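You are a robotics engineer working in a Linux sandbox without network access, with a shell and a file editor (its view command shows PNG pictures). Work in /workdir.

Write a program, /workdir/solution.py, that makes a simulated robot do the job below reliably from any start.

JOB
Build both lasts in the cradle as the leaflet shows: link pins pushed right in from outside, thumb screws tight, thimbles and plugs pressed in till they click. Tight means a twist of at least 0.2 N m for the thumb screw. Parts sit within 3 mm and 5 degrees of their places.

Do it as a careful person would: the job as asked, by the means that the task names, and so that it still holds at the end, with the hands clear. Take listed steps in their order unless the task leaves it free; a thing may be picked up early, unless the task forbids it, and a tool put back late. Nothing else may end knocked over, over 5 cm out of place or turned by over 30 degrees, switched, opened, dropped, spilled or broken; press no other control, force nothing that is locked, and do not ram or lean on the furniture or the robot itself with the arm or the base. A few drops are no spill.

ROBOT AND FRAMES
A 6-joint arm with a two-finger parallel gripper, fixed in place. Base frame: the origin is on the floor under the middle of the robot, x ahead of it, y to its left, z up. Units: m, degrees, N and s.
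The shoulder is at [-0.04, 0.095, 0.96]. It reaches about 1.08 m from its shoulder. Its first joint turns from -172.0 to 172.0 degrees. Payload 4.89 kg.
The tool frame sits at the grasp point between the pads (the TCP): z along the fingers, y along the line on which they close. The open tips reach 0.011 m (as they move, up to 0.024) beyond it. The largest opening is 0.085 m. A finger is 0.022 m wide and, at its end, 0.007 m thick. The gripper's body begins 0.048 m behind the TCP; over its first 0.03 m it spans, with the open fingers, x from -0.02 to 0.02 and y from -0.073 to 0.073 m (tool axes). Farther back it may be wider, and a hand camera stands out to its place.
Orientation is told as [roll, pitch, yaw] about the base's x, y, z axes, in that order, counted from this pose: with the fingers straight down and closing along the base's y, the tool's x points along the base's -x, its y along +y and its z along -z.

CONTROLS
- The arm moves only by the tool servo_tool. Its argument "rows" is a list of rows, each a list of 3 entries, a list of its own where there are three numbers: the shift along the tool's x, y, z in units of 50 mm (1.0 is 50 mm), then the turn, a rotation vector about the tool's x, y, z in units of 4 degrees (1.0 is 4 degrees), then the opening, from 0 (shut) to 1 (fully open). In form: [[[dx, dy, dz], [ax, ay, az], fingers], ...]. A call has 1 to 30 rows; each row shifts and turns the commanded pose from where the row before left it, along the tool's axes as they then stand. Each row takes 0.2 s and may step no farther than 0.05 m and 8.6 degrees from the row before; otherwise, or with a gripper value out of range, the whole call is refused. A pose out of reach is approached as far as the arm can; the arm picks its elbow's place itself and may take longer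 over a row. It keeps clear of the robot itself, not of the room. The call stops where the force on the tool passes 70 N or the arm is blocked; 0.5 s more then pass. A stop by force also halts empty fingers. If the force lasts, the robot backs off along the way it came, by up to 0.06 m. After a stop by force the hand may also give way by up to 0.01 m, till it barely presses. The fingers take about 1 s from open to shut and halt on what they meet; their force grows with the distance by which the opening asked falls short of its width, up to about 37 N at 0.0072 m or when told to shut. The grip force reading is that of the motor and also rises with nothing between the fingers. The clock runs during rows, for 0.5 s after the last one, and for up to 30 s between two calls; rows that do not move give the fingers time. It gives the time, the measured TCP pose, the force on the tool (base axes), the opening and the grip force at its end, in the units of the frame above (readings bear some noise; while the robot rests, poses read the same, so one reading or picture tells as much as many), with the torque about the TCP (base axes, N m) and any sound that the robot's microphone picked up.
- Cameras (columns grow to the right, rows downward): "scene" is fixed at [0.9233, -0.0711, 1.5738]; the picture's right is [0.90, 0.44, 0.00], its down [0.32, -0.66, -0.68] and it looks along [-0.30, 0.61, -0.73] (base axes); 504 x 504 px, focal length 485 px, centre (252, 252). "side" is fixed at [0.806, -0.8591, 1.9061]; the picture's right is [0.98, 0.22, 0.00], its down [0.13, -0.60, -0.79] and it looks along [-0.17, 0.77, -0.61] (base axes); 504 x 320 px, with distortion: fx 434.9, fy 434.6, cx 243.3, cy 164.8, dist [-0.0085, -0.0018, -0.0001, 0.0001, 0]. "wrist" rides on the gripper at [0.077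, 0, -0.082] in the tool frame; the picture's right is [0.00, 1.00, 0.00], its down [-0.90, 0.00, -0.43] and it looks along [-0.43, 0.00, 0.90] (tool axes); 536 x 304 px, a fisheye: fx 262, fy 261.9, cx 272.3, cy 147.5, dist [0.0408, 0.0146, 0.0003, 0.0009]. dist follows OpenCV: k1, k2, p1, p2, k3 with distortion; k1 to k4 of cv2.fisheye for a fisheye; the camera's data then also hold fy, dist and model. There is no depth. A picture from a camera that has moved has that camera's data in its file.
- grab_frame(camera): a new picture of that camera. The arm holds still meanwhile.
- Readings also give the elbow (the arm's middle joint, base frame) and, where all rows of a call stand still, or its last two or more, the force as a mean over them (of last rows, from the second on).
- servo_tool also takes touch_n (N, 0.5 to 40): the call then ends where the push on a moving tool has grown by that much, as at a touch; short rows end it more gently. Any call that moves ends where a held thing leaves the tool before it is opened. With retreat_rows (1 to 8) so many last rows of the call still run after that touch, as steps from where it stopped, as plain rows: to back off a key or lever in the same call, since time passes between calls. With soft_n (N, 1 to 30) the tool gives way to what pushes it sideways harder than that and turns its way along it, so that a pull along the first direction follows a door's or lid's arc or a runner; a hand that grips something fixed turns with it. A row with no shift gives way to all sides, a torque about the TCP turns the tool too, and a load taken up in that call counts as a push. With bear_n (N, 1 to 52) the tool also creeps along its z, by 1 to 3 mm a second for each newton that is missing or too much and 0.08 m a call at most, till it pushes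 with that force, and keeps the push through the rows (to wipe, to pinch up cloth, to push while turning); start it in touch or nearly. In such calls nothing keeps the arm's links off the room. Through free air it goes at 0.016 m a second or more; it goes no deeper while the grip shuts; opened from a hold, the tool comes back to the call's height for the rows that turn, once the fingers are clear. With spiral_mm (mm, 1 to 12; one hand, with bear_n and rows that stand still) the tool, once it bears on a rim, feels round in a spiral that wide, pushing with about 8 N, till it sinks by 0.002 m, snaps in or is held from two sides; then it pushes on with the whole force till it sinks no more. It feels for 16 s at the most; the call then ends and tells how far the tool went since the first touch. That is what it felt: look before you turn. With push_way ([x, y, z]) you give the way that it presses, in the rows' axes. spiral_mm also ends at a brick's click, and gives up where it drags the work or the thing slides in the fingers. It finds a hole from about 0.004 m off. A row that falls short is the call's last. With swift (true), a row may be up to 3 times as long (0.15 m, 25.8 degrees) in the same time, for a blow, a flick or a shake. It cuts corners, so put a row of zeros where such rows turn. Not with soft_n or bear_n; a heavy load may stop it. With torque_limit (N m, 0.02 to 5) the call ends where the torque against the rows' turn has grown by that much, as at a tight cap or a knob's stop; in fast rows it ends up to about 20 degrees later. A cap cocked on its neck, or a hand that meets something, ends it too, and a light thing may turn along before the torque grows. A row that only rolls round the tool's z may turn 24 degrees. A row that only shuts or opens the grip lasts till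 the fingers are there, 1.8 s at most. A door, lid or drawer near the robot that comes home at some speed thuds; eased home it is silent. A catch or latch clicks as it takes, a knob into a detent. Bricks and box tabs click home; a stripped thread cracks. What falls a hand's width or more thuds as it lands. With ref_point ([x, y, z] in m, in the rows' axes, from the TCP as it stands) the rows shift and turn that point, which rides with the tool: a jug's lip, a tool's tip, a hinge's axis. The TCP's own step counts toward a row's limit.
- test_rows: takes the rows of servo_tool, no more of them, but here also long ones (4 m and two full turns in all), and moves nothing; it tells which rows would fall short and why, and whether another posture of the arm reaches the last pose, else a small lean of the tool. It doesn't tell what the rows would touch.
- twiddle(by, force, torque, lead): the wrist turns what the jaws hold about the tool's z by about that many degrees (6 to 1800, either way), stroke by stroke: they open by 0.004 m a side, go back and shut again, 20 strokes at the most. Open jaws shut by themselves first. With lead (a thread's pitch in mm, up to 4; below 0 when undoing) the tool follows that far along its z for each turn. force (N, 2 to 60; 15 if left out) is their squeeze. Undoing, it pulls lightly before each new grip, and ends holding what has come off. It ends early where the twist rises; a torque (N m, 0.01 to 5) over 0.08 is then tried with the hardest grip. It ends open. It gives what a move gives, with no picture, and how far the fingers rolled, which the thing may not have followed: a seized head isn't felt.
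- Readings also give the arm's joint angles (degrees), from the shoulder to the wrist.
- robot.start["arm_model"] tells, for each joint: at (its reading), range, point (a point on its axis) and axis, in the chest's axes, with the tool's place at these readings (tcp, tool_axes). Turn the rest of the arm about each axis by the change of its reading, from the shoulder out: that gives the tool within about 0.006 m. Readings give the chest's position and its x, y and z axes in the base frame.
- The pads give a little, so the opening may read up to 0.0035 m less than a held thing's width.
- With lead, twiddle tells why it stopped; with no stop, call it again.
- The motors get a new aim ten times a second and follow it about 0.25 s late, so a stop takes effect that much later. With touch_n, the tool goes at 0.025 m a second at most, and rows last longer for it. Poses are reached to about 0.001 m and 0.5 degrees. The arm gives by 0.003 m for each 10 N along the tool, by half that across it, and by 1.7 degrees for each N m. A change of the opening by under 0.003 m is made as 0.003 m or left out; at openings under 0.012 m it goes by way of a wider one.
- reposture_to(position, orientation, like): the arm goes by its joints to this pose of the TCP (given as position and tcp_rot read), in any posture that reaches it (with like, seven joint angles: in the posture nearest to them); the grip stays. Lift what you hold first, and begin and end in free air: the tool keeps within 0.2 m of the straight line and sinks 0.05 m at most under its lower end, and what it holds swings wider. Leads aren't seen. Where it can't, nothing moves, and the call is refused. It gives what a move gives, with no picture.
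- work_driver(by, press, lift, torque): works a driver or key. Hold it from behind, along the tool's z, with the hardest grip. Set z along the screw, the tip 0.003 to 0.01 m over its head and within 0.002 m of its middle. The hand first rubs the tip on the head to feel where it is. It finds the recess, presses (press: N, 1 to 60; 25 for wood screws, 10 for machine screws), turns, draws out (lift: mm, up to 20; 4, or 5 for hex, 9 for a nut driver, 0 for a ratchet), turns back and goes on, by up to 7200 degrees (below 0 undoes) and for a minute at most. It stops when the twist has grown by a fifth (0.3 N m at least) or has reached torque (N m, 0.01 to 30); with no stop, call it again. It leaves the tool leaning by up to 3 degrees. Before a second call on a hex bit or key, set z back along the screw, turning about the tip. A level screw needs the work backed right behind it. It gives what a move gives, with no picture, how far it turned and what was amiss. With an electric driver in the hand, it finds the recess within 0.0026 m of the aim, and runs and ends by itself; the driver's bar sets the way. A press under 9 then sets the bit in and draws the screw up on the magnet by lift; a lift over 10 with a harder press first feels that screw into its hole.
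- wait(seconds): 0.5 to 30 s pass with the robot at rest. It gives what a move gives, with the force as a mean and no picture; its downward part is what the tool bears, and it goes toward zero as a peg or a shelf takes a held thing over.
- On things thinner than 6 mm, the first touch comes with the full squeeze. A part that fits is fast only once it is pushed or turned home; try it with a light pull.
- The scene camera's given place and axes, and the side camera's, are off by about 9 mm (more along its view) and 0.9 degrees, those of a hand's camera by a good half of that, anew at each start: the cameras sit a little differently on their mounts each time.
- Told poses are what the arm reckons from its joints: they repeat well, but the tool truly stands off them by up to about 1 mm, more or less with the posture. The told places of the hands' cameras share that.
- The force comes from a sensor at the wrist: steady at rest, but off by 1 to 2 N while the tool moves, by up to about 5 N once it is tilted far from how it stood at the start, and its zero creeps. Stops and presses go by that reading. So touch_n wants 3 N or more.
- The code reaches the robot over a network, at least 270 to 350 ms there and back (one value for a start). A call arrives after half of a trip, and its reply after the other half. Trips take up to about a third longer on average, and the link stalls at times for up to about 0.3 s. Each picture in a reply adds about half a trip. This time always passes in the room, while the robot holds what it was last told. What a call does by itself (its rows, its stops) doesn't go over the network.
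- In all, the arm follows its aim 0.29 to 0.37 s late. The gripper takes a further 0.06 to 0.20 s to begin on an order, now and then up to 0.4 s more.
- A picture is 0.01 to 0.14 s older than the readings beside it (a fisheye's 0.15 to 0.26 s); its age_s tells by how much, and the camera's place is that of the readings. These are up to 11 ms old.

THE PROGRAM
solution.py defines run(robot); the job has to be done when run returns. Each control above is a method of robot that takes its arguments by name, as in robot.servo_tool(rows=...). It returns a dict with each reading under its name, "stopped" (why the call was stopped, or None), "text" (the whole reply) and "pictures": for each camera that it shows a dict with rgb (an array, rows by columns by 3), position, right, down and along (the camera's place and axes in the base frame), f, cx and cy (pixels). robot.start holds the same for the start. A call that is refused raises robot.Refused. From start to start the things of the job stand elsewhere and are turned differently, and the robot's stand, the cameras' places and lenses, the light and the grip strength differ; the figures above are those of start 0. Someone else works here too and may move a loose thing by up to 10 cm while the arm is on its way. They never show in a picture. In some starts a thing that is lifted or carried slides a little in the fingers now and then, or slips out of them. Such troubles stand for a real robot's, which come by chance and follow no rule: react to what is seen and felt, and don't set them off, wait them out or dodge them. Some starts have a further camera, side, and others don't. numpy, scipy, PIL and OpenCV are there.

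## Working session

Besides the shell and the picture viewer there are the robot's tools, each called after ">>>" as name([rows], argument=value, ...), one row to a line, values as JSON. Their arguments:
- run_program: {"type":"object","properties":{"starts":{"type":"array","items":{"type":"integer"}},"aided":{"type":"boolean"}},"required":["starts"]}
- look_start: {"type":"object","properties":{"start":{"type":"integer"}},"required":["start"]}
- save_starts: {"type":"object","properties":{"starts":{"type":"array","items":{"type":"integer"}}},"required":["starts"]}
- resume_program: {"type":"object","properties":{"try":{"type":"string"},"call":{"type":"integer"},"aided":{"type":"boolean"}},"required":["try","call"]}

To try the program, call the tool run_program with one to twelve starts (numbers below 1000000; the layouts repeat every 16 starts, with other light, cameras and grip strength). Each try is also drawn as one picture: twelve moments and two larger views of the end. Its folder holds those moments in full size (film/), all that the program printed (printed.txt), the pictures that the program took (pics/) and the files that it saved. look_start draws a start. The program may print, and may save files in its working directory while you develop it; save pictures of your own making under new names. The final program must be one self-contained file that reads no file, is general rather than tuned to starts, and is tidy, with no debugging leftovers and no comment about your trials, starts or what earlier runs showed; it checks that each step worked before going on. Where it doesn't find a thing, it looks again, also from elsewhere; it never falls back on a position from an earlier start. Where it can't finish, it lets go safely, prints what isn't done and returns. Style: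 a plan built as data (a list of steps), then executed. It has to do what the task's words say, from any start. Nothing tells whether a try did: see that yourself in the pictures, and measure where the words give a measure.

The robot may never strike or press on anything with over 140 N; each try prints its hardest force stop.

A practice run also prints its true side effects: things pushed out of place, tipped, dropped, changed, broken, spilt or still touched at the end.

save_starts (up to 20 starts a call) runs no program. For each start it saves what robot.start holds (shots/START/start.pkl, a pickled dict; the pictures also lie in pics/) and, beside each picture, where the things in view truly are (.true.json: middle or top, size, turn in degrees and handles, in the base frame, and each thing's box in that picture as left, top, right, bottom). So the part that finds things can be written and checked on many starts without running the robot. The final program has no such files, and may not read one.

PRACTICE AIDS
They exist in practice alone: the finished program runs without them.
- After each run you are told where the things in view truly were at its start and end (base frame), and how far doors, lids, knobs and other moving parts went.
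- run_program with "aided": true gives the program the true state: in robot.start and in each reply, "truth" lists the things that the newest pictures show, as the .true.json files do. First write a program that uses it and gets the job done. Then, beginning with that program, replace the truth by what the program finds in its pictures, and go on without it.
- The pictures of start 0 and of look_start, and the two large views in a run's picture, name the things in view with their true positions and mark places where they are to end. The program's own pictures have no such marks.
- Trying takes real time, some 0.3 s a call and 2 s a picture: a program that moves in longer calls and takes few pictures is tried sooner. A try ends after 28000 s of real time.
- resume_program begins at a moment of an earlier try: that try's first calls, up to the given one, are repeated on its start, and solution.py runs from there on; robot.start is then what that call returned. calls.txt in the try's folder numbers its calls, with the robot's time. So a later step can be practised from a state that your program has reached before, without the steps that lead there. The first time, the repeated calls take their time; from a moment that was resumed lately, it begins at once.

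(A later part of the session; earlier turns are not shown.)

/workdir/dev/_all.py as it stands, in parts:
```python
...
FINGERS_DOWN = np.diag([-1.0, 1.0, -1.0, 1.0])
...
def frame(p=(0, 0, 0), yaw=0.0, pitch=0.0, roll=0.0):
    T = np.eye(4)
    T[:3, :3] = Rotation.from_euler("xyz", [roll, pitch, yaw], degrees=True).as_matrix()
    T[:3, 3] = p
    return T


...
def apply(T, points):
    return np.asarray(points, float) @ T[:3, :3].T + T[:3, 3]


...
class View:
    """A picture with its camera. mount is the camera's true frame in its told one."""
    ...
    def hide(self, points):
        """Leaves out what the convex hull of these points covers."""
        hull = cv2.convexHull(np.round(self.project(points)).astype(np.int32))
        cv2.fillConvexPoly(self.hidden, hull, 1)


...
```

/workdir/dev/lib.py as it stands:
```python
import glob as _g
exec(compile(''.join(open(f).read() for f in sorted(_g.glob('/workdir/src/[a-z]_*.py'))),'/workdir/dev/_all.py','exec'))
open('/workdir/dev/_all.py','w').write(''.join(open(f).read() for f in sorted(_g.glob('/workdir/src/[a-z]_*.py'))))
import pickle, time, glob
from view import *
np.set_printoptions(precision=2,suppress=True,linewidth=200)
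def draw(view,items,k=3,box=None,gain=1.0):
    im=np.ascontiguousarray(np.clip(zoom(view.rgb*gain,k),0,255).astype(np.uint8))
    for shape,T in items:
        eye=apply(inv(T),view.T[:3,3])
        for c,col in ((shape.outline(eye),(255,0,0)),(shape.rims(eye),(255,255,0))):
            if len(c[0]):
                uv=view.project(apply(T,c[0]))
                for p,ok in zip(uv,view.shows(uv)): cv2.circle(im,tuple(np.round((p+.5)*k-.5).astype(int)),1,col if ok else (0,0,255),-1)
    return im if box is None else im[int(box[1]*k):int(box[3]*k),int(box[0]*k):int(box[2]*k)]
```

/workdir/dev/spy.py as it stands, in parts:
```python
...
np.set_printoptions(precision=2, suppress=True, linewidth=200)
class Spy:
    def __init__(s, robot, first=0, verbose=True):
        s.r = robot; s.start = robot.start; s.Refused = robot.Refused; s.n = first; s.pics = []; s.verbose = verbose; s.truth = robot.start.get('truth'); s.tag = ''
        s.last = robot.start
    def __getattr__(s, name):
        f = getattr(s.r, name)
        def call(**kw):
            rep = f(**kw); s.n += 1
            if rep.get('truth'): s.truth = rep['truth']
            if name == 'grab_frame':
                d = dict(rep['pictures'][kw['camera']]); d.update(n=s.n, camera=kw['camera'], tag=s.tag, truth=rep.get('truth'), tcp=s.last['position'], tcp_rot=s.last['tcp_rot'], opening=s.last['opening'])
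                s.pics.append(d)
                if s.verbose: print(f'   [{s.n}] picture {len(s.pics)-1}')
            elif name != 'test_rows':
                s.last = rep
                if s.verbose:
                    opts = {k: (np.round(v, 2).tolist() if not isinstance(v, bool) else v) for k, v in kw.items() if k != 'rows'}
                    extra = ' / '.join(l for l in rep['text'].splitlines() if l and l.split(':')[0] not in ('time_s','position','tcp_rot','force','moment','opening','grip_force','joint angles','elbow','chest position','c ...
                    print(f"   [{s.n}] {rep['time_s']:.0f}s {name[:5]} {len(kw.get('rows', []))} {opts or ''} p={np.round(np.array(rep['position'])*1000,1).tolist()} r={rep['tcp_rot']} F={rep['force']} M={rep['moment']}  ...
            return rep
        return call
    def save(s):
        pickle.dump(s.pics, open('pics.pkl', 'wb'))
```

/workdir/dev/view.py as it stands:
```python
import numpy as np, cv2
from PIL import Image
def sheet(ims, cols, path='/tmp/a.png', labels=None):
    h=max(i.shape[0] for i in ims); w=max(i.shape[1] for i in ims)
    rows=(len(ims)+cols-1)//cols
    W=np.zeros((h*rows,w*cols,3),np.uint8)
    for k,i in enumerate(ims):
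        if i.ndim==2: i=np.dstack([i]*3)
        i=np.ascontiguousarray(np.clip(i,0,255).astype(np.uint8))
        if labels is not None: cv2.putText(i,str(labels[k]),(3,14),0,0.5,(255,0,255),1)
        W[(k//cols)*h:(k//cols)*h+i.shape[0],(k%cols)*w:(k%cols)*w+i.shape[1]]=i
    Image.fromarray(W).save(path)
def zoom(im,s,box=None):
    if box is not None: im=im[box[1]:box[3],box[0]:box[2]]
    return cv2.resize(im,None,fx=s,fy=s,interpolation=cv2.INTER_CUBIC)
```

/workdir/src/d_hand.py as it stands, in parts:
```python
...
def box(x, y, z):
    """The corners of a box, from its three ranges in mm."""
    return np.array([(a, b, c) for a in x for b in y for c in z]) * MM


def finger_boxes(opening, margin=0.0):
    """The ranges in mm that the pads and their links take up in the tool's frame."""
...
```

>>> run_program(starts=[0,1,2,3,4,5,6,7], aided=true)

```text
start 0: the program ran to its end; ended at 45 s after 22 calls; force stops 0; side effects: none; picture: runs/008_start0/film.png
truly, at the start (base frame, m): left forepart middle [0.4, 0.735, 0.768], turned 54.0 degrees; heel part middle [0.326, 0.596, 0.787], turned -124.0 degrees; cone block middle [0.487, 0.946, 0.763], turned 17.0 degrees; link plate middle [0.229, 0.708, 0.772], turned 46.0 degrees; link pin middle [0.155, 0.77, 0.774], turned -44.0 degrees; link pin middle [0.188, 0.738, 0.774], turned -44.0 degrees; right forepart middle [0.72, 0.463, 0.768], turned 48.0 degrees; heel part middle [0.393, 0.495, 0.787], turned -26.0 degrees; cone block middle [0.913, 0.476, 0.763], turned 29.0 degrees; link plate middle [0.807, 0.213, 0.772], turned 55.0 degrees; link pin middle [0.724, 0.263, 0.774], turned -35.0 degrees; link pin middle [0.761, 0.237, 0.774], turned -35.0 degrees; thumb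 screw middle [0.214, 0.827, 0.774], turned -44.0 degrees; steel thimble middle [0.247, 0.795, 0.764], turned -44.0 degrees; size plug middle [0.28, 0.763, 0.763], turned -44.0 degrees; thumb screw middle [0.774, 0.329, 0.774], turned -35.0 degrees
truly, at the end (base frame, m): left forepart middle [0.4, 0.735, 0.768], turned 54.0 degrees; heel part middle [0.326, 0.596, 0.787], turned -124.0 degrees; cone block middle [0.487, 0.946, 0.763], turned 17.0 degrees; link plate middle [0.229, 0.708, 0.772], turned 46.0 degrees; link pin middle [0.155, 0.77, 0.774], turned -44.0 degrees; link pin middle [0.188, 0.738, 0.774], turned -44.0 degrees; right forepart middle [0.72, 0.463, 0.768], turned 48.0 degrees; heel part middle [0.393, 0.495, 0.787], turned -26.0 degrees; cone block middle [0.913, 0.476, 0.763], turned 29.0 degrees; link plate middle [0.807, 0.213, 0.772], turned 55.0 degrees; link pin middle [0.724, 0.263, 0.774], turned -35.0 degrees; link pin middle [0.761, 0.237, 0.774], turned -35.0 degrees; thumb screw middle [0.214, 0.827, 0.774], turned -44.0 degrees; steel thimble middle [0.247, 0.795, 0.764], turned -44.0 degrees; size plug middle [0.28, 0.763, 0.763], turned -44.0 degrees; thumb screw middle [0.774, 0.329, 0.774], turned -35.0 degrees
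 , 0.75]), 45.00000000000001), (np.float64(1.2), array([0.58, 0.6 , 0.75]), 124.99999999999999), (np.float64(0.86), array([0.58, 0.6 , 0.75]), -5.0)] [0.56 0.6  0.75]
   [3] 9s servo 7  p=[494.7, 529.6, 898.5] r=[0.0, -19.7, 45.2] F=[1.0, 0.0, -0.5] M=[0.02, 0.12, 0.04] o=85.3 g=0.0 mean force: [1.08, 0.05, -0.34] / joints allow a turn about the tool's z of: [180.0, -170.0]
   [4] picture 1
   [5] 13s servo 9  p=[538.9, 605.2, 889.6] r=[-0.2, -0.1, 0.3] F=[0.0, -0.1, -0.6] M=[0.03, 0.0, 0.01] o=85.3 g=0.0 mean force: [-0.03, -0.17, -0.46] / joints allow a turn about the tool's z of: [130.0, -210.0]
   [6] picture 2
   [7] 16s servo 8  p=[564.3, 610.8, 901.6] r=[0.2, 10.0, -45.0] F=[-0.6, -0.1, -0.3] M=[0.02, -0.07, 0.0] o=85.3 g=0.2 mean force: [-0.62, -0.12, -0.51] / joints allow a turn about the tool's z of: [90.0, -250.0]
   [8] picture 3
   [9] 22s servo 19  p=[570.4, 574.1, 889.5] r=[0.1, -0.1, 90.1] F=[-0.1, 0.2, 0.0] M=[-0.02, 0.0, 0.01] o=85.3 g=0.0 mean force: [0.0, 0.04, -0.04] / joints allow a turn about the tool's z of: [220.0, -120.0]
   [10] picture 4
   [11] 25s servo 8  p=[576.1, 599.2, 901.8] r=[0.1, 10.0, 135.1] F=[0.1, -0.5, 0.1] M=[0.09, 0.0, -0.01] o=85.3 g=0.1 mean force: [0.16, -0.56, 0.16] / joints allow a turn about the tool's z of: [260.0, -80.0]
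   [12] picture 5
   [13] 28s servo 6  p=[599.3, 594.6, 889.6] r=[0.0, 0.0, 160.1] F=[-1.0, -0.2, 0.1] M=[0.04, -0.13, 0.01] o=85.3 g=0.1 mean force: [-0.64, 0.08, 0.03] / joints allow a turn about the tool's z of: [290.0, -50.0]
   [14] picture 6
   [15] 32s servo 13  p=[772.0, 353.9, 1017.3] r=[0.0, 10.0, 74.8] F=[-0.8, 0.1, 0.2] M=[0.0, -0.11, 0.01] o=85.3 g=0.0 mean force: [-0.8, -0.41, 0.63] / joints allow a turn about the tool's z of: [230.0, -120.0]
   [16] picture 7
   [17] 36s servo 10  p=[743.4, 382.3, 1018.0] r=[-0.1, 10.1, 15.0] F=[-0.6, -0.3, 0.0] M=[0.07, -0.06, 0.0] o=85.3 g=0.1 mean force: [-0.71, -0.17, 0.1] / joints allow a turn about the tool's z of: [170.0, -180.0]
   [18] picture 8
   [19] 41s servo 15  p=[341.6, 755.9, 1013.6] r=[-0.1, 5.0, 75.1] F=[0.0, -0.5, -0.1] M=[0.08, 0.01, -0.01] o=85.3 g=0.1 mean force: [-0.39, -0.03, 0.3] / joints allow a turn about the tool's z of: [190.0, -160.0]
   [20] picture 9
   [21] 45s servo 10  p=[296.4, 800.9, 1013.6] r=[0.0, 5.2, 14.9] F=[0.2, -0.2, 0.0] M=[0.06, 0.04, 0.01] o=85.3 g=0.1 mean force: [-0.2, -0.27, 0.11] / joints allow a turn about the tool's z of: [120.0, -220.0]
   [22] picture 10
real 55.9739089012146 10:35:41

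start 1: the program ran to its end; ended at 42 s after 22 calls; force stops 0; side effects: none; picture: runs/008_start1/film.png
truly, at the start (base frame, m): left forepart middle [0.365, 0.751, 0.768], turned 54.0 degrees; heel part middle [0.228, 0.633, 0.787], turned 48.0 degrees; cone block middle [0.265, 0.864, 0.763], turned 69.0 degrees; link plate middle [0.14, 0.673, 0.772], turned 43.0 degrees; link pin middle [0.068, 0.738, 0.774], turned -47.0 degrees; link pin middle [0.1, 0.705, 0.774], turned -47.0 degrees; right forepart middle [0.65, 0.45, 0.768], turned 53.0 degrees; heel part middle [0.534, 0.324, 0.787], turned 30.0 degrees; cone block middle [0.79, 0.401, 0.763], turned 55.0 degrees; link plate middle [0.718, 0.164, 0.772], turned 56.0 degrees; link pin middle [0.634, 0.212, 0.774], turned -34.0 degrees; link pin middle [0.672, 0.186, 0.774], turned -34.0 degrees; thumb screw middle [0.13, 0.793, 0.774], turned -47.0 degrees; steel thimble middle [0.162, 0.759, 0.764], turned -47.0 degrees; size plug middle [0.193, 0.726, 0.763], turned -47.0 degrees; thumb screw middle [0.682, 0.278, 0.774], turned -34.0 degrees
truly, at the end (base frame, m): left forepart middle [0.365, 0.751, 0.768], turned 54.0 degrees; heel part middle [0.228, 0.633, 0.787], turned 48.0 degrees; cone block middle [0.265, 0.864, 0.763], turned 69.0 degrees; link plate middle [0.14, 0.673, 0.772], turned 43.0 degrees; link pin middle [0.068, 0.738, 0.774], turned -47.0 degrees; link pin middle [0.1, 0.705, 0.774], turned -47.0 degrees; right forepart middle [0.65, 0.45, 0.768], turned 53.0 degrees; heel part middle [0.534, 0.324, 0.787], turned 30.0 degrees; cone block middle [0.79, 0.401, 0.763], turned 55.0 degrees; link plate middle [0.718, 0.164, 0.772], turned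 56.0 degrees; link pin middle [0.634, 0.212, 0.774], turned -34.0 degrees; link pin middle [0.672, 0.186, 0.774], turned -34.0 degrees; thumb screw middle [0.13, 0.793, 0.774], turned -47.0 degrees; steel thimble middle [0.162, 0.759, 0.764], turned -47.0 degrees; size plug middle [0.193, 0.726, 0.763], turned -47.0 degrees; thumb screw middle [0.682, 0.278, 0.774], turned -34.0 degrees
45.00000000000001), (np.float64(1.18), array([0.47, 0.56, 0.75]), 124.99999999999999), (np.float64(0.85), array([0.44, 0.61, 0.75]), -5.0)] [0.47 0.58 0.75]
   [3] 9s servo 7  p=[389.6, 494.9, 898.6] r=[0.0, -20.1, 44.9] F=[-0.5, 0.0, 0.1] M=[-0.01, -0.06, -0.01] o=85.2 g=0.2 mean force: [-0.54, 0.0, 0.3] / joints allow a turn about the tool's z of: [170.0, -170.0]
   [4] picture 1
   [5] 12s servo 9  p=[433.9, 569.7, 889.5] r=[-0.1, 0.1, 0.1] F=[-0.8, 0.0, -0.2] M=[0.0, -0.14, 0.01] o=85.2 g=0.0 mean force: [-0.65, 0.05, -0.19] / joints allow a turn about the tool's z of: [130.0, -220.0]
   [6] picture 2
   [7] 15s servo 8  p=[459.1, 575.2, 901.8] r=[0.0, 10.2, -45.0] F=[-0.7, -0.1, -0.6] M=[0.02, -0.09, -0.01] o=85.2 g=0.1 mean force: [-0.58, 0.09, -0.58] / joints allow a turn about the tool's z of: [90.0, -260.0]
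   [8] picture 3
   [9] 20s servo 19  p=[465.0, 539.6, 889.3] r=[0.1, -0.1, 89.8] F=[-0.6, 0.8, -0.3] M=[-0.1, -0.06, -0.02] o=85.2 g=0.1 mean force: [-0.57, 0.64, -0.13] / joints allow a turn about the tool's z of: [220.0, -120.0]
   [10] picture 4
   [11] 23s servo 8  p=[470.9, 564.3, 902.2] r=[0.0, 9.9, 134.6] F=[-0.8, 0.3, -0.3] M=[-0.06, -0.11, 0.0] o=85.2 g=0.0 mean force: [-0.7, 0.26, -0.04] / joints allow a turn about the tool's z of: [260.0, -80.0]
   [12] picture 5
   [13] 26s servo 6  p=[494.1, 559.6, 889.6] r=[0.0, 0.1, 159.8] F=[-0.8, 0.2, 0.0] M=[-0.04, -0.1, 0.0] o=85.2 g=0.1 mean force: [-0.79, 0.29, -0.01] / joints allow a turn about the tool's z of: [290.0, -50.0]
   [14] picture 6
   [15] 30s servo 13  p=[666.7, 318.7, 1018.0] r=[0.0, 9.9, 75.0] F=[-1.0, 0.9, 0.0] M=[-0.13, -0.1, 0.04] o=85.2 g=0.1 mean force: [-0.87, 0.51, 0.3] / joints allow a turn about the tool's z of: [230.0, -120.0]
   [16] picture 7
   [17] 33s servo 10  p=[638.3, 347.3, 1017.7] r=[0.2, 10.0, 14.9] F=[0.2, 0.1, -0.2] M=[-0.04, 0.03, 0.01] o=85.2 g=0.0 mean force: [-0.16, 0.22, -0.15] / joints allow a turn about the tool's z of: [170.0, -180.0]
   [18] picture 8
   [19] 38s servo 15  p=[242.1, 743.7, 1017.7] r=[-0.2, 10.0, 74.9] F=[-0.6, 0.3, 0.1] M=[-0.03, -0.07, 0.0] o=85.2 g=0.0 mean force: [-0.85, 0.52, 0.56] / joints allow a turn about the tool's z of: [180.0, -160.0]
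   [20] picture 9
   [21] 41s servo 10  p=[214.6, 772.5, 1017.2] r=[-0.1, 9.9, 14.8] F=[-0.1, -0.1, -0.2] M=[0.03, -0.02, 0.02] o=85.2 g=0.1 mean force: [0.03, 0.25, -0.34] / joints allow a turn about the tool's z of: [120.0, -220.0]
   [22] picture 10
real 49.80198955535889 10:36:10

start 2: the program ran to its end; ended at 43 s after 22 calls; force stops 0; side effects: none; picture: runs/008_start2/film.png
truly, at the start (base frame, m): left forepart middle [0.522, 0.71, 0.768], turned 58.0 degrees; heel part middle [0.391, 0.596, 0.787], turned 43.0 degrees; cone block middle [0.496, 0.856, 0.763], turned 45.0 degrees; link plate middle [0.257, 0.643, 0.772], turned 43.0 degrees; link pin middle [0.186, 0.709, 0.774], turned -47.0 degrees; link pin middle [0.218, 0.675, 0.774], turned -47.0 degrees; right forepart middle [0.77, 0.374, 0.768], turned 38.0 degrees; heel part middle [0.395, 0.443, 0.787], turned 157.0 degrees; cone block middle [0.919, 0.336, 0.763], turned 56.0 degrees; link plate middle [0.822, 0.114, 0.772], turned 43.0 degrees; link pin middle [0.751, 0.181, 0.774], turned -47.0 degrees; link pin middle [0.782, 0.147, 0.774], turned -47.0 degrees; thumb screw middle [0.248, 0.762, 0.774], turned -47.0 degrees; steel thimble middle [0.28, 0.728, 0.764], turned -47.0 degrees; size plug middle [0.311, 0.695, 0.763], turned -47.0 degrees; thumb screw middle [0.813, 0.234, 0.774], turned -47.0 degrees
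truly, at the end (base frame, m): left forepart middle [0.522, 0.71, 0.768], turned 58.0 degrees; heel part middle [0.391, 0.596, 0.787], turned 43.0 degrees; cone block middle [0.496, 0.856, 0.763], turned 45.0 degrees; link plate middle [0.257, 0.643, 0.772], turned 43.0 degrees; link pin middle [0.186, 0.709, 0.774], turned -47.0 degrees; link pin middle [0.218, 0.675, 0.774], turned -47.0 degrees; right forepart middle [0.77, 0.374, 0.768], turned 38.0 degrees; heel part middle [0.395, 0.443, 0.787], turned 157.0 degrees; cone block middle [0.919, 0.336, 0.763], turned 56.0 degrees; link plate middle [0.822, 0.114, 0.772], turned 43.0 degrees; link pin middle [0.751, 0.181, 0.774], turned -47.0 degrees; link pin middle [0.782, 0.147, 0.774], turned -47.0 degrees; thumb screw middle [0.248, 0.762, 0.774], turned -47.0 degrees; steel thimble middle [0.28, 0.728, 0.764], turned -47.0 degrees; size plug middle [0.311, 0.695, 0.763], turned -47.0 degrees; thumb screw middle [0.813, 0.234, 0.774], turned -47.0 degrees
.00000000000001), (np.float64(1.13), array([0.61, 0.49, 0.75]), 120.00000000000001), (np.float64(0.89), array([0.62, 0.47, 0.75]), -9.999999999999998)] [0.61 0.5  0.75]
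   [3] 9s servo 7  p=[529.5, 419.2, 899.0] r=[-0.2, -20.0, 45.0] F=[0.2, 1.7, -1.1] M=[-0.18, -0.01, -0.04] o=85.2 g=0.3 mean force: [0.24, 1.31, -0.57] / joints allow a turn about the tool's z of: [190.0, -150.0]
   [4] picture 1
   [5] 13s servo 9  p=[574.7, 494.9, 889.6] r=[0.2, 0.1, 0.0] F=[0.2, 0.3, -0.1] M=[-0.04, 0.01, -0.02] o=85.2 g=0.0 mean force: [-0.05, 0.04, -0.14] / joints allow a turn about the tool's z of: [140.0, -200.0]
   [6] picture 2
   [7] 16s servo 8  p=[599.3, 500.9, 902.6] r=[-0.2, 9.9, -44.7] F=[-0.1, -0.3, -0.3] M=[0.03, -0.04, 0.0] o=85.2 g=0.1 mean force: [0.03, -0.06, -0.1] / joints allow a turn about the tool's z of: [100.0, -250.0]
   [8] picture 3
   [9] 21s servo 19  p=[606.1, 464.2, 889.9] r=[0.0, -0.2, 89.9] F=[0.4, 0.1, 0.5] M=[-0.02, 0.04, 0.01] o=85.2 g=0.0 mean force: [0.3, 0.31, 0.07] / joints allow a turn about the tool's z of: [230.0, -110.0]
   [10] picture 4
   [11] 24s servo 8  p=[610.2, 489.2, 902.6] r=[0.1, 10.2, 135.1] F=[0.0, -0.3, 0.1] M=[0.06, -0.03, 0.0] o=85.2 g=0.1 mean force: [0.18, -0.3, -0.28] / joints allow a turn about the tool's z of: [270.0, -70.0]
   [12] picture 5
   [13] 27s servo 6  p=[634.1, 484.5, 889.9] r=[0.0, -0.1, 159.9] F=[0.0, 0.0, 0.0] M=[-0.01, -0.01, 0.0] o=85.2 g=0.0 mean force: [-0.03, 0.43, 0.01] / joints allow a turn about the tool's z of: [300.0, -40.0]
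   [14] picture 6
   [15] 31s servo 13  p=[806.4, 244.5, 1018.4] r=[-0.3, 10.0, 75.1] F=[0.1, 0.0, 0.1] M=[0.0, 0.01, 0.0] o=85.2 g=0.1 mean force: [-0.14, -0.42, 0.2] / joints allow a turn about the tool's z of: [230.0, -110.0]
   [16] picture 7
   [17] 34s servo 10  p=[778.4, 272.8, 1018.0] r=[-0.1, 9.8, 15.0] F=[0.4, -0.8, 0.4] M=[0.11, 0.04, -0.05] o=85.2 g=0.0 mean force: [0.43, -0.61, 0.23] / joints allow a turn about the tool's z of: [180.0, -170.0]
   [18] picture 8
   [19] 39s servo 15  p=[382.2, 668.6, 1018.4] r=[-0.3, 10.0, 74.7] F=[0.0, 0.0, 0.3] M=[0.02, -0.02, 0.0] o=85.2 g=0.1 mean force: [-0.4, -0.02, 0.16] / joints allow a turn about the tool's z of: [190.0, -150.0]
   [20] picture 9
   [21] 42s servo 10  p=[353.5, 696.7, 1018.1] r=[-0.1, 9.8, 15.1] F=[0.2, -0.3, 0.3] M=[0.05, 0.01, -0.03] o=85.2 g=0.2 mean force: [0.18, -0.39, 0.2] / joints allow a turn about the tool's z of: [130.0, -210.0]
   [22] picture 10
real 52.441141843795776 10:35:45

start 3: the program ran to its end; ended at 43 s after 22 calls; force stops 0; side effects: none; picture: runs/008_start3/film.png
truly, at the start (base frame, m): left forepart middle [0.444, 0.772, 0.768], turned 51.0 degrees; heel part middle [0.368, 0.636, 0.787], turned 33.0 degrees; cone block middle [0.371, 0.842, 0.763], turned 52.0 degrees; link plate middle [0.216, 0.718, 0.772], turned 41.0 degrees; link pin middle [0.147, 0.786, 0.774], turned -49.0 degrees; link pin middle [0.177, 0.751, 0.774], turned -49.0 degrees; right forepart middle [0.719, 0.439, 0.768], turned 46.0 degrees; heel part middle [0.591, 0.336, 0.787], turned 154.0 degrees; cone block middle [0.891, 0.496, 0.763], turned 32.0 degrees; link plate middle [0.759, 0.174, 0.772], turned 65.0 degrees; link pin middle [0.668, 0.208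, 0.774], turned -25.0 degrees; link pin middle [0.71, 0.189, 0.774], turned -25.0 degrees; thumb screw middle [0.21, 0.838, 0.774], turned -49.0 degrees; steel thimble middle [0.241, 0.803, 0.764], turned -49.0 degrees; size plug middle [0.271, 0.769, 0.763], turned -49.0 degrees; thumb screw middle [0.705, 0.282, 0.774], turned -25.0 degrees
truly, at the end (base frame, m): left forepart middle [0.444, 0.772, 0.768], turned 51.0 degrees; heel part middle [0.368, 0.636, 0.787], turned 33.0 degrees; cone block middle [0.371, 0.842, 0.763], turned 52.0 degrees; link plate middle [0.216, 0.718, 0.772], turned 41.0 degrees; link pin middle [0.147, 0.786, 0.774], turned -49.0 degrees; link pin middle [0.177, 0.751, 0.774], turned -49.0 degrees; right forepart middle [0.719, 0.439, 0.768], turned 46.0 degrees; heel part middle [0.591, 0.336, 0.787], turned 154.0 degrees; cone block middle [0.891, 0.496, 0.763], turned 32.0 degrees; link plate middle [0.759, 0.174, 0.772], turned 65.0 degrees; link pin middle [0.668, 0.208, 0.774], turned -25.0 degrees; link pin middle [0.71, 0.189, 0.774], turned -25.0 degrees; thumb screw middle [0.21, 0.838, 0.774], turned -49.0 degrees; steel thimble middle [0.241, 0.803, 0.764], turned -49.0 degrees; size plug middle [0.271, 0.769, 0.763], turned -49.0 degrees; thumb screw middle [0.705, 0.282, 0.774], turned -25.0 degrees
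0001), (np.float64(1.14), array([0.53, 0.57, 0.75]), 124.99999999999999), (np.float64(0.93), array([0.51, 0.57, 0.75]), -5.0)] [0.52 0.58 0.75]
   [3] 9s servo 7  p=[459.4, 494.7, 898.4] r=[0.0, -20.2, 45.1] F=[-0.5, -0.4, 0.0] M=[0.06, -0.07, 0.02] o=85.1 g=0.0 mean force: [-0.2, -0.41, 0.19] / joints allow a turn about the tool's z of: [180.0, -160.0]
   [4] picture 1
   [5] 12s servo 9  p=[504.4, 569.9, 890.0] r=[-0.1, 0.2, 0.2] F=[-0.4, -0.5, -0.6] M=[0.06, -0.07, 0.01] o=85.1 g=0.1 mean force: [-0.24, -0.46, -0.52] / joints allow a turn about the tool's z of: [130.0, -210.0]
   [6] picture 2
   [7] 16s servo 8  p=[530.1, 576.0, 902.6] r=[0.0, 10.1, -44.7] F=[-0.6, -0.8, -0.3] M=[0.1, -0.09, -0.01] o=85.1 g=0.1 mean force: [-0.51, -0.52, -0.27] / joints allow a turn about the tool's z of: [90.0, -250.0]
   [8] picture 3
   [9] 21s servo 19  p=[534.9, 539.9, 889.3] r=[0.2, -0.3, 89.9] F=[-0.4, -0.1, 0.0] M=[0.0, -0.05, 0.0] o=85.1 g=0.1 mean force: [-0.16, -0.17, -0.16] / joints allow a turn about the tool's z of: [220.0, -120.0]
   [10] picture 4
   [11] 24s servo 8  p=[540.8, 563.9, 902.5] r=[0.1, 9.7, 134.9] F=[-0.8, -0.8, -0.2] M=[0.11, -0.12, 0.01] o=85.1 g=0.1 mean force: [-0.37, -1.01, -0.37] / joints allow a turn about the tool's z of: [260.0, -80.0]
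   [12] picture 5
   [13] 27s servo 6  p=[563.8, 559.5, 889.6] r=[-0.3, 0.2, 159.9] F=[-0.1, -0.9, -0.2] M=[0.12, -0.01, 0.01] o=85.1 g=0.0 mean force: [-0.18, -0.42, -0.31] / joints allow a turn about the tool's z of: [290.0, -50.0]
   [14] picture 6
   [15] 31s servo 13  p=[736.6, 319.0, 1018.0] r=[-0.1, 9.9, 74.9] F=[-0.2, -0.1, -0.2] M=[0.02, -0.03, 0.0] o=85.1 g=0.1 mean force: [-0.2, -0.59, -0.07] / joints allow a turn about the tool's z of: [230.0, -110.0]
   [16] picture 7
   [17] 35s servo 10  p=[708.3, 347.5, 1018.0] r=[0.1, 10.0, 14.9] F=[0.7, -0.7, -0.1] M=[0.08, 0.08, -0.03] o=85.1 g=0.1 mean force: [0.33, -0.63, -0.25] / joints allow a turn about the tool's z of: [170.0, -170.0]
   [18] picture 8
   [19] 39s servo 15  p=[312.3, 743.6, 1017.5] r=[-0.3, 10.1, 74.8] F=[0.7, -0.3, 0.1] M=[0.04, 0.1, -0.01] o=85.1 g=0.1 mean force: [-0.09, -0.15, 0.26] / joints allow a turn about the tool's z of: [180.0, -160.0]
   [20] picture 9
   [21] 43s servo 10  p=[284.0, 772.4, 1018.0] r=[0.2, 9.9, 14.9] F=[0.4, -0.4, -0.9] M=[0.06, 0.07, 0.01] o=85.1 g=0.1 mean force: [0.24, -0.38, -0.97] / joints allow a turn about the tool's z of: [120.0, -220.0]
   [22] picture 10
real 50.57848525047302 10:36:08

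start 4: the program ran to its end; ended at 44 s after 22 calls; force stops 0; side effects: none; picture: runs/008_start4/film.png
truly, at the start (base frame, m): left forepart middle [0.399, 0.784, 0.768], turned 43.0 degrees; heel part middle [0.293, 0.684, 0.787], turned 54.0 degrees; cone block middle [0.3, 0.888, 0.763], turned 49.0 degrees; link plate middle [0.189, 0.723, 0.772], turned 40.0 degrees; link pin middle [0.122, 0.792, 0.774], turned -50.0 degrees; link pin middle [0.152, 0.757, 0.774], turned -50.0 degrees; right forepart middle [0.677, 0.496, 0.768], turned 36.0 degrees; heel part middle [0.387, 0.435, 0.787], turned -52.0 degrees; cone block middle [0.822, 0.443, 0.763], turned 72.0 degrees; link plate middle [0.675, 0.203, 0.772], turned 25.0 degrees; link pin middle [0.628, 0.288, 0.774], turned -65.0 degrees; link pin middle [0.647, 0.247, 0.774], turned -65.0 degrees; thumb screw middle [0.187, 0.843, 0.774], turned -50.0 degrees; steel thimble middle [0.217, 0.807, 0.764], turned -50.0 degrees; size plug middle [0.246, 0.772, 0.763], turned -50.0 degrees; thumb screw middle [0.704, 0.32, 0.774], turned -65.0 degrees
truly, at the end (base frame, m): left forepart middle [0.399, 0.784, 0.768], turned 43.0 degrees; heel part middle [0.293, 0.684, 0.787], turned 54.0 degrees; cone block middle [0.3, 0.888, 0.763], turned 49.0 degrees; link plate middle [0.189, 0.723, 0.772], turned 40.0 degrees; link pin middle [0.122, 0.792, 0.774], turned -50.0 degrees; link pin middle [0.152, 0.757, 0.774], turned -50.0 degrees; right forepart middle [0.677, 0.496, 0.768], turned 36.0 degrees; heel part middle [0.387, 0.435, 0.787], turned -52.0 degrees; cone block middle [0.822, 0.443, 0.763], turned 72.0 degrees; link plate middle [0.675, 0.203, 0.772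], turned 25.0 degrees; link pin middle [0.628, 0.288, 0.774], turned -65.0 degrees; link pin middle [0.647, 0.247, 0.774], turned -65.0 degrees; thumb screw middle [0.187, 0.843, 0.774], turned -50.0 degrees; steel thimble middle [0.217, 0.807, 0.764], turned -50.0 degrees; size plug middle [0.246, 0.772, 0.763], turned -50.0 degrees; thumb screw middle [0.704, 0.32, 0.774], turned -65.0 degrees
[2] picture 0
[(np.float64(1.78), array([0.5 , 0.59, 0.75]), 45.00000000000001), (np.float64(1.15), array([0.5 , 0.57, 0.75]), 135.0)] [0.5  0.58 0.75]
   [3] 10s servo 7  p=[424.8, 520.0, 898.5] r=[0.2, -19.9, 44.8] F=[0.1, 0.4, 1.2] M=[-0.08, 0.08, 0.01] o=85.3 g=0.1 mean force: [-0.06, 0.33, 1.48] / joints allow a turn about the tool's z of: [170.0, -170.0]
   [4] picture 1
   [5] 13s servo 9  p=[469.1, 595.0, 889.6] r=[-0.1, 0.1, 0.1] F=[-0.3, -0.1, 0.4] M=[0.01, -0.05, 0.0] o=85.3 g=0.1 mean force: [-0.15, -0.2, 0.15] / joints allow a turn about the tool's z of: [130.0, -220.0]
   [6] picture 2
   [7] 16s servo 8  p=[494.1, 600.5, 901.9] r=[0.0, 10.1, -44.8] F=[-0.1, 0.0, -0.2] M=[-0.01, -0.01, 0.0] o=85.3 g=0.0 mean force: [-0.21, 0.13, -0.05] / joints allow a turn about the tool's z of: [90.0, -260.0]
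   [8] picture 3
   [9] 21s servo 19  p=[500.2, 564.0, 889.5] r=[0.0, 0.0, 89.9] F=[0.0, 0.1, 0.1] M=[-0.01, 0.0, 0.0] o=85.3 g=0.2 mean force: [-0.06, -0.11, 0.05] / joints allow a turn about the tool's z of: [220.0, -120.0]
   [10] picture 4
   [11] 24s servo 8  p=[505.6, 589.2, 902.3] r=[0.1, 9.9, 135.1] F=[-0.4, -0.5, -0.4] M=[0.07, -0.08, 0.03] o=85.3 g=0.1 mean force: [-0.08, -0.59, -0.2] / joints allow a turn about the tool's z of: [260.0, -80.0]
   [12] picture 5
   [13] 27s servo 6  p=[529.1, 584.3, 889.0] r=[-0.1, 0.1, 160.3] F=[-0.7, 0.3, 0.1] M=[-0.05, -0.09, 0.01] o=85.3 g=0.1 mean force: [-0.34, 0.15, -0.07] / joints allow a turn about the tool's z of: [290.0, -50.0]
   [14] picture 6
   [15] 31s servo 13  p=[702.2, 344.2, 1018.0] r=[-0.3, 10.0, 75.1] F=[-0.3, -0.7, -1.0] M=[0.08, -0.04, 0.01] o=85.3 g=0.1 mean force: [-0.12, -0.87, -0.41] / joints allow a turn about the tool's z of: [230.0, -120.0]
   [16] picture 7
   [17] 34s servo 10  p=[672.9, 372.6, 1018.5] r=[0.0, 9.9, 15.2] F=[0.3, -0.4, -0.8] M=[0.06, 0.04, -0.03] o=85.3 g=0.1 mean force: [0.06, -0.15, -0.64] / joints allow a turn about the tool's z of: [170.0, -180.0]
   [18] picture 8
   [19] 40s servo 15  p=[278.3, 768.9, 1017.7] r=[-0.2, 10.0, 74.8] F=[-0.3, -0.5, -0.4] M=[0.06, -0.05, 0.01] o=85.3 g=0.1 mean force: [-0.39, -0.49, -0.24] / joints allow a turn about the tool's z of: [180.0, -160.0]
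   [20] picture 9
   [21] 43s servo 10  p=[249.6, 797.0, 1018.0] r=[-0.1, 10.1, 15.1] F=[0.2, 0.2, -0.3] M=[-0.02, 0.01, 0.0] o=85.3 g=0.1 mean force: [0.03, 0.06, -0.46] / joints allow a turn about the tool's z of: [120.0, -220.0]
   [22] picture 10
real 52.04052400588989 10:35:41

start 5: the program ran to its end; ended at 42 s after 22 calls; force stops 0; side effects: none; picture: runs/008_start5/film.png
truly, at the start (base frame, m): left forepart middle [0.416, 0.821, 0.768], turned 41.0 degrees; heel part middle [0.267, 0.7, 0.787], turned 69.0 degrees; cone block middle [0.3, 0.886, 0.763], turned 19.0 degrees; link plate middle [0.139, 0.748, 0.772], turned 38.0 degrees; link pin middle [0.075, 0.82, 0.774], turned -52.0 degrees; link pin middle [0.103, 0.784, 0.774], turned -52.0 degrees; right forepart middle [0.704, 0.505, 0.768], turned 51.0 degrees; heel part middle [0.485, 0.371, 0.787], turned 150.0 degrees; cone block middle [0.795, 0.389, 0.763], turned 57.0 degrees; link plate middle [0.657, 0.251, 0.772], turned 51.0 degrees; link pin middle [0.578, 0.306, 0.774], turned -39.0 degrees; link pin middle [0.614, 0.277, 0.774], turned -39.0 degrees; thumb screw middle [0.142, 0.868, 0.774], turned -52.0 degrees; steel thimble middle [0.17, 0.831, 0.764], turned -52.0 degrees; size plug middle [0.198, 0.795, 0.763], turned -52.0 degrees; thumb screw middle [0.631, 0.368, 0.774], turned -39.0 degrees
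truly, at the end (base frame, m): left forepart middle [0.416, 0.821, 0.768], turned 41.0 degrees; heel part middle [0.267, 0.7, 0.787], turned 69.0 degrees; cone block middle [0.3, 0.886, 0.763], turned 19.0 degrees; link plate middle [0.139, 0.748, 0.772], turned 38.0 degrees; link pin middle [0.075, 0.82, 0.774], turned -52.0 degrees; link pin middle [0.103, 0.784, 0.774], turned -52.0 degrees; right forepart middle [0.704, 0.505, 0.768], turned 51.0 degrees; heel part middle [0.485, 0.371, 0.787], turned 150.0 degrees; cone block middle [0.795, 0.389, 0.763], turned 57.0 degrees; link plate middle [0.657, 0.251, 0.772], turned 51.0 degrees; link pin middle [0.578, 0.306, 0.774], turned -39.0 degrees; link pin middle [0.614, 0.277, 0.774], turned -39.0 degrees; thumb screw middle [0.142, 0.868, 0.774], turned -52.0 degrees; steel thimble middle [0.17, 0.831, 0.764], turned -52.0 degrees; size plug middle [0.198, 0.795, 0.763], turned -52.0 degrees; thumb screw middle [0.631, 0.368, 0.774], turned -39.0 degrees
 -170.0]
   [2] picture 0
[(np.float64(1.79), array([0.5 , 0.6 , 0.75]), 45.00000000000001), (np.float64(1.2), array([0.47, 0.59, 0.75]), 135.0)] [0.51 0.63 0.75]
   [3] 10s servo 7  p=[424.8, 529.6, 898.3] r=[0.0, -20.2, 45.1] F=[0.7, 0.2, 1.3] M=[-0.08, 0.14, -0.01] o=85.2 g=0.1 mean force: [0.82, 0.13, 1.35] / joints allow a turn about the tool's z of: [170.0, -170.0]
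   [4] picture 1
   [5] 13s servo 9  p=[469.1, 604.6, 889.3] r=[0.0, -0.3, 0.1] F=[-0.3, -0.9, -0.5] M=[0.1, -0.04, 0.0] o=85.2 g=0.0 mean force: [-0.12, -0.63, -0.29] / joints allow a turn about the tool's z of: [130.0, -220.0]
   [6] picture 2
   [7] 16s servo 8  p=[494.1, 610.1, 902.3] r=[-0.2, 9.9, -45.1] F=[0.2, 0.8, 0.6] M=[-0.15, 0.02, 0.01] o=85.2 g=0.0 mean force: [0.01, 0.79, 0.78] / joints allow a turn about the tool's z of: [90.0, -260.0]
   [8] picture 3
   [9] 21s servo 19  p=[500.4, 573.2, 889.6] r=[0.0, 0.0, 90.1] F=[-0.3, 0.6, 0.3] M=[-0.09, -0.03, 0.0] o=85.2 g=0.1 mean force: [-0.28, 0.64, 0.19] / joints allow a turn about the tool's z of: [220.0, -120.0]
   [10] picture 4
   [11] 24s servo 8  p=[505.4, 599.0, 901.9] r=[-0.2, 10.0, 134.6] F=[0.3, -1.2, -0.5] M=[0.16, 0.03, 0.02] o=85.2 g=0.1 mean force: [0.63, -0.99, -0.27] / joints allow a turn about the tool's z of: [260.0, -80.0]
   [12] picture 5
   [13] 26s servo 6  p=[529.3, 594.7, 889.5] r=[-0.1, -0.2, 160.1] F=[-0.8, -0.1, 0.9] M=[-0.01, -0.1, 0.01] o=85.2 g=0.1 mean force: [-0.5, 0.06, 0.74] / joints allow a turn about the tool's z of: [290.0, -50.0]
   [14] picture 6
   [15] 30s servo 13  p=[701.9, 354.1, 1017.8] r=[-0.1, 9.9, 74.8] F=[-0.2, -0.1, -0.8] M=[-0.02, -0.02, 0.02] o=85.2 g=0.2 mean force: [-0.21, -0.5, -0.5] / joints allow a turn about the tool's z of: [220.0, -120.0]
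   [16] picture 7
   [17] 34s servo 10  p=[673.9, 382.6, 1017.3] r=[0.0, 9.9, 14.9] F=[-0.5, -0.3, -0.1] M=[0.03, -0.08, 0.01] o=85.2 g=0.1 mean force: [-0.53, 0.03, -0.08] / joints allow a turn about the tool's z of: [170.0, -180.0]
   [18] picture 8
   [19] 38s servo 15  p=[277.3, 779.0, 1018.0] r=[0.2, 10.0, 75.2] F=[0.6, -0.5, -0.1] M=[0.06, 0.09, 0.0] o=85.2 g=0.1 mean force: [-0.48, -0.51, 0.77] / joints allow a turn about the tool's z of: [180.0, -160.0]
   [20] picture 9
   [21] 41s servo 10  p=[249.5, 807.1, 1017.7] r=[0.1, 10.0, 14.9] F=[0.3, -0.6, 0.5] M=[0.08, 0.04, 0.0] o=85.2 g=0.1 mean force: [0.33, -0.4, 0.78] / joints allow a turn about the tool's z of: [120.0, -220.0]
   [22] picture 10
real 48.9360568523407 10:36:07

start 6: the program ran to its end; ended at 42 s after 22 calls; force stops 0; side effects: none; picture: runs/008_start6/film.png
truly, at the start (base frame, m): left forepart middle [0.219, 0.702, 0.768], turned 36.0 degrees; heel part middle [0.139, 0.576, 0.787], turned 135.0 degrees; cone block middle [0.374, 0.846, 0.763], turned 52.0 degrees; link plate middle [0.088, 0.714, 0.772], turned 49.0 degrees; link pin middle [0.01, 0.771, 0.774], turned -41.0 degrees; link pin middle [0.045, 0.741, 0.774], turned -41.0 degrees; right forepart middle [0.601, 0.484, 0.768], turned 45.0 degrees; heel part middle [0.474, 0.325, 0.787], turned 42.0 degrees; cone block middle [0.668, 0.391, 0.763], turned 37.0 degrees; link plate middle [0.579, 0.182, 0.772], turned 37.0 degrees; link pin middle [0.515, 0.255, 0.774], turned -53.0 degrees; link pin middle [0.543, 0.218, 0.774], turned -53.0 degrees; thumb screw middle [0.065, 0.832, 0.774], turned -41.0 degrees; steel thimble middle [0.101, 0.801, 0.764], turned -41.0 degrees; size plug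 middle [0.135, 0.772, 0.763], turned -41.0 degrees; thumb screw middle [0.582, 0.302, 0.774], turned -53.0 degrees
truly, at the end (base frame, m): left forepart middle [0.219, 0.702, 0.768], turned 36.0 degrees; heel part middle [0.139, 0.576, 0.787], turned 135.0 degrees; cone block middle [0.374, 0.846, 0.763], turned 52.0 degrees; link plate middle [0.088, 0.714, 0.772], turned 49.0 degrees; link pin middle [0.01, 0.771, 0.774], turned -41.0 degrees; link pin middle [0.045, 0.741, 0.774], turned -41.0 degrees; right forepart middle [0.601, 0.484, 0.768], turned 45.0 degrees; heel part middle [0.474, 0.325, 0.787], turned 42.0 degrees; cone block middle [0.668, 0.391, 0.763], turned 37.0 degrees; link plate middle [0.579, 0.182, 0.772], turned 37.0 degrees; link pin middle [0.515, 0.255, 0.774], turned -53.0 degrees; link pin middle [0.543, 0.218, 0.774], turned -53.0 degrees; thumb screw middle [0.065, 0.832, 0.774], turned -41.0 degrees; steel thimble middle [0.101, 0.801, 0.764], turned -41.0 degrees; size plug middle [0.135, 0.772, 0.763], turned -41.0 degrees; thumb screw middle [0.582, 0.302, 0.774], turned -53.0 degrees
 0.75]), 45.00000000000001), (np.float64(1.14), array([0.4 , 0.58, 0.75]), 140.0), (np.float64(0.87), array([0.39, 0.55, 0.75]), 90.00000000000001)] [0.4  0.53 0.75]
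   [3] 8s servo 7  p=[324.0, 489.9, 898.4] r=[0.1, -20.1, 45.0] F=[-0.2, 0.8, -0.3] M=[-0.09, -0.04, -0.01] o=85.3 g=0.1 mean force: [-0.1, 0.61, -0.15] / joints allow a turn about the tool's z of: [170.0, -170.0]
   [4] picture 1
   [5] 12s servo 9  p=[368.5, 565.3, 889.2] r=[0.0, -0.1, 0.0] F=[-0.5, -0.4, 0.0] M=[0.04, -0.09, 0.0] o=85.3 g=0.0 mean force: [-0.23, -0.28, 0.03] / joints allow a turn about the tool's z of: [120.0, -220.0]
   [6] picture 2
   [7] 15s servo 8  p=[394.5, 570.8, 902.5] r=[0.0, 9.9, -45.2] F=[0.0, 0.1, -0.2] M=[-0.03, -0.02, 0.01] o=85.3 g=0.1 mean force: [0.02, 0.04, -0.13] / joints allow a turn about the tool's z of: [80.0, -260.0]
   [8] picture 3
   [9] 20s servo 19  p=[400.1, 535.1, 889.2] r=[0.3, 0.1, 89.9] F=[-0.1, 0.4, 0.2] M=[-0.06, -0.01, 0.01] o=85.3 g=0.0 mean force: [-0.14, 0.31, 0.43] / joints allow a turn about the tool's z of: [220.0, -130.0]
   [10] picture 4
   [11] 23s servo 8  p=[405.9, 559.3, 901.9] r=[0.0, 9.9, 134.8] F=[-0.2, -0.7, 0.3] M=[0.09, -0.03, 0.02] o=85.3 g=0.1 mean force: [-0.12, -0.55, 0.25] / joints allow a turn about the tool's z of: [260.0, -90.0]
   [12] picture 5
   [13] 26s servo 6  p=[429.3, 554.4, 889.7] r=[0.0, -0.2, 160.1] F=[0.0, 0.4, 0.2] M=[-0.06, 0.0, 0.01] o=85.3 g=0.0 mean force: [-0.26, 0.38, 0.23] / joints allow a turn about the tool's z of: [290.0, -60.0]
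   [14] picture 6
   [15] 30s servo 13  p=[602.3, 314.0, 1017.4] r=[0.0, 10.0, 74.9] F=[0.1, 0.1, 0.5] M=[-0.02, 0.02, 0.01] o=85.3 g=0.0 mean force: [-0.13, -0.41, 0.65] / joints allow a turn about the tool's z of: [220.0, -120.0]
   [16] picture 7
   [17] 34s servo 10  p=[573.4, 342.5, 1017.5] r=[-0.2, 10.1, 14.8] F=[0.8, -0.4, 0.4] M=[0.06, 0.09, -0.01] o=85.3 g=0.0 mean force: [0.64, -0.2, 0.5] / joints allow a turn about the tool's z of: [170.0, -180.0]
   [18] picture 8
   [19] 38s servo 15  p=[177.5, 738.5, 1017.4] r=[-0.2, 10.1, 74.9] F=[0.5, -0.3, 0.7] M=[0.07, 0.05, -0.01] o=85.3 g=0.0 mean force: [0.02, -0.08, 0.76] / joints allow a turn about the tool's z of: [180.0, -170.0]
   [20] picture 9
   [21] 42s servo 10  p=[149.5, 766.4, 1017.8] r=[0.3, 10.1, 15.1] F=[0.9, -0.5, 0.4] M=[0.07, 0.1, 0.0] o=85.3 g=0.1 mean force: [0.69, -0.02, 0.52] / joints allow a turn about the tool's z of: [120.0, -230.0]
   [22] picture 10
real 47.22331476211548 10:36:11

start 7: the program ran to its end; ended at 42 s after 22 calls; force stops 0; side effects: none; picture: runs/008_start7/film.png
truly, at the start (base frame, m): left forepart middle [0.444, 0.755, 0.768], turned 38.0 degrees; heel part middle [0.294, 0.588, 0.787], turned -119.0 degrees; cone block middle [0.361, 0.854, 0.763], turned 31.0 degrees; link plate middle [0.236, 0.7, 0.772], turned 67.0 degrees; link pin middle [0.144, 0.732, 0.774], turned -23.0 degrees; link pin middle [0.187, 0.714, 0.774], turned -23.0 degrees; right forepart middle [0.744, 0.475, 0.768], turned 51.0 degrees; heel part middle [0.374, 0.416, 0.787], turned 120.0 degrees; cone block middle [0.848, 0.418, 0.763], turned 35.0 degrees; link plate middle [0.683, 0.228, 0.772], turned 53.0 degrees; link pin middle [0.602, 0.28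, 0.774], turned -37.0 degrees; link pin middle [0.639, 0.252, 0.774], turned -37.0 degrees; thumb screw middle [0.179, 0.806, 0.774], turned -23.0 degrees; steel thimble middle [0.222, 0.788, 0.764], turned -23.0 degrees; size plug middle [0.264, 0.77, 0.763], turned -23.0 degrees; thumb screw middle [0.653, 0.344, 0.774], turned -37.0 degrees
truly, at the end (base frame, m): left forepart middle [0.444, 0.755, 0.768], turned 38.0 degrees; heel part middle [0.294, 0.588, 0.787], turned -119.0 degrees; cone block middle [0.361, 0.854, 0.763], turned 31.0 degrees; link plate middle [0.236, 0.7, 0.772], turned 67.0 degrees; link pin middle [0.144, 0.732, 0.774], turned -23.0 degrees; link pin middle [0.187, 0.714, 0.774], turned -23.0 degrees; right forepart middle [0.744, 0.475, 0.768], turned 51.0 degrees; heel part middle [0.374, 0.416, 0.787], turned 120.0 degrees; cone block middle [0.848, 0.418, 0.763], turned 35.0 degrees; link plate middle [0.683, 0.228, 0.772], turned 53.0 degrees; link pin middle [0.602, 0.28, 0.774], turned -37.0 degrees; link pin middle [0.639, 0.252, 0.774], turned -37.0 degrees; thumb screw middle [0.179, 0.806, 0.774], turned -23.0 degrees; steel thimble middle [0.222, 0.788, 0.764], turned -23.0 degrees; size plug middle [0.264, 0.77, 0.763], turned -23.0 degrees; thumb screw middle [0.653, 0.344, 0.774], turned -37.0 degrees
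 [180.0, -170.0]
   [2] picture 0
[(np.float64(1.9), array([0.53, 0.57, 0.75]), 45.00000000000001), (np.float64(1.16), array([0.53, 0.55, 0.75]), 135.0)] [0.51 0.56 0.75]
   [3] 9s servo 7  p=[454.5, 499.8, 898.6] r=[0.0, -20.0, 44.8] F=[0.9, 0.4, -0.5] M=[-0.05, 0.11, 0.02] o=85.1 g=0.1 mean force: [0.91, 0.83, -0.31] / joints allow a turn about the tool's z of: [180.0, -170.0]
   [4] picture 1
   [5] 12s servo 9  p=[499.4, 574.9, 889.4] r=[-0.1, 0.1, 0.0] F=[-0.2, 0.1, 0.3] M=[-0.02, -0.03, 0.01] o=85.1 g=0.1 mean force: [0.03, 0.24, 0.0] / joints allow a turn about the tool's z of: [130.0, -210.0]
   [6] picture 2
   [7] 15s servo 8  p=[524.5, 580.8, 901.8] r=[0.1, 9.8, -45.0] F=[0.2, 0.6, 0.1] M=[-0.09, 0.02, 0.01] o=85.1 g=0.0 mean force: [0.29, 0.74, 0.05] / joints allow a turn about the tool's z of: [90.0, -250.0]
   [8] picture 3
   [9] 20s servo 19  p=[530.3, 544.2, 889.6] r=[0.1, 0.2, 90.0] F=[0.0, 0.1, -0.2] M=[-0.01, 0.0, 0.01] o=85.1 g=0.0 mean force: [-0.07, -0.01, -0.17] / joints allow a turn about the tool's z of: [220.0, -120.0]
   [10] picture 4
   [11] 23s servo 8  p=[536.0, 569.3, 902.0] r=[-0.2, 9.9, 134.9] F=[-0.4, -0.8, 0.2] M=[0.12, -0.05, 0.03] o=85.1 g=0.1 mean force: [-0.57, -0.79, -0.05] / joints allow a turn about the tool's z of: [260.0, -80.0]
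   [12] picture 5
   [13] 26s servo 6  p=[559.3, 564.3, 889.7] r=[-0.1, 0.2, 159.8] F=[0.1, 0.3, 0.0] M=[-0.06, 0.02, 0.01] o=85.1 g=0.1 mean force: [0.0, 0.18, -0.05] / joints allow a turn about the tool's z of: [290.0, -50.0]
   [14] picture 6
   [15] 30s servo 13  p=[731.5, 323.4, 1018.0] r=[0.1, 10.0, 74.9] F=[-0.5, 0.3, 0.6] M=[-0.03, -0.05, 0.03] o=85.1 g=0.0 mean force: [-0.2, -0.34, 0.54] / joints allow a turn about the tool's z of: [230.0, -110.0]
   [16] picture 7
   [17] 33s servo 10  p=[703.4, 352.4, 1017.6] r=[-0.1, 9.7, 15.1] F=[0.2, 0.1, 0.7] M=[-0.01, 0.02, 0.02] o=85.1 g=0.0 mean force: [-0.11, 0.21, 0.39] / joints allow a turn about the tool's z of: [170.0, -170.0]
   [18] picture 8
   [19] 38s servo 15  p=[307.8, 748.2, 1017.4] r=[0.1, 9.9, 75.0] F=[-0.4, -0.5, 0.1] M=[0.08, -0.05, 0.02] o=85.1 g=0.0 mean force: [-1.13, -0.21, 0.35] / joints allow a turn about the tool's z of: [180.0, -160.0]
   [20] picture 9
   [21] 41s servo 10  p=[279.4, 777.4, 1017.2] r=[0.0, 10.0, 14.9] F=[0.2, 0.2, 0.5] M=[-0.02, 0.02, 0.01] o=85.1 g=0.0 mean force: [-0.04, 0.4, 0.5] / joints allow a turn about the tool's z of: [120.0, -220.0]
   [22] picture 10
real 53.09196472167969 10:35:43
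```

```bash
cd /workdir; python - <<'E'
import re
s=open('dev/spy.py').read()
s=s.replace("class Spy:","_log = None\ndef log(*a):\n    global _log\n    if _log is None: _log = open('log.txt', 'w')\n    print(*a, file=_log, flush=True)\nclass Spy:")
s=s.replace("if s.verbose: print(","if s.verbose: log(").replace("                    print(f\"   [","                    log(f\"   [")
s=s.replace("'chest position','chest axes'))","'chest position','chest axes',\"joints allow a turn about the tool's z of\"))")
open('dev/spy.py','w').write(s)
E
cd dev; cat > t4.py <<'E'
exec(open('lib.py').read())
def mkview(d, white=(1,1,1), mount=np.eye(4)):
    v=View(d,white,mount); r=d['tcp_rot']; v.tool=frame(d['tcp'],r[2],r[1],r[0])@FINGERS_DOWN
    for ranges in finger_boxes(d['opening'],1.5): v.hide(apply(v.tool,box(*ranges)))
    return v
ims=[]
for k in (0,3):
    P=pickle.load(open(f'../runs/008_start{k}/pics.pkl','rb'))
    for i in (0,1,7,8,9,10):
        v=mkview(P[i]); im=v.rgb.copy(); im[v.hidden>0,0]+=60; ims.append(im)
sheet(ims,3)
E
python t4.py
```

```text
(no output)
```

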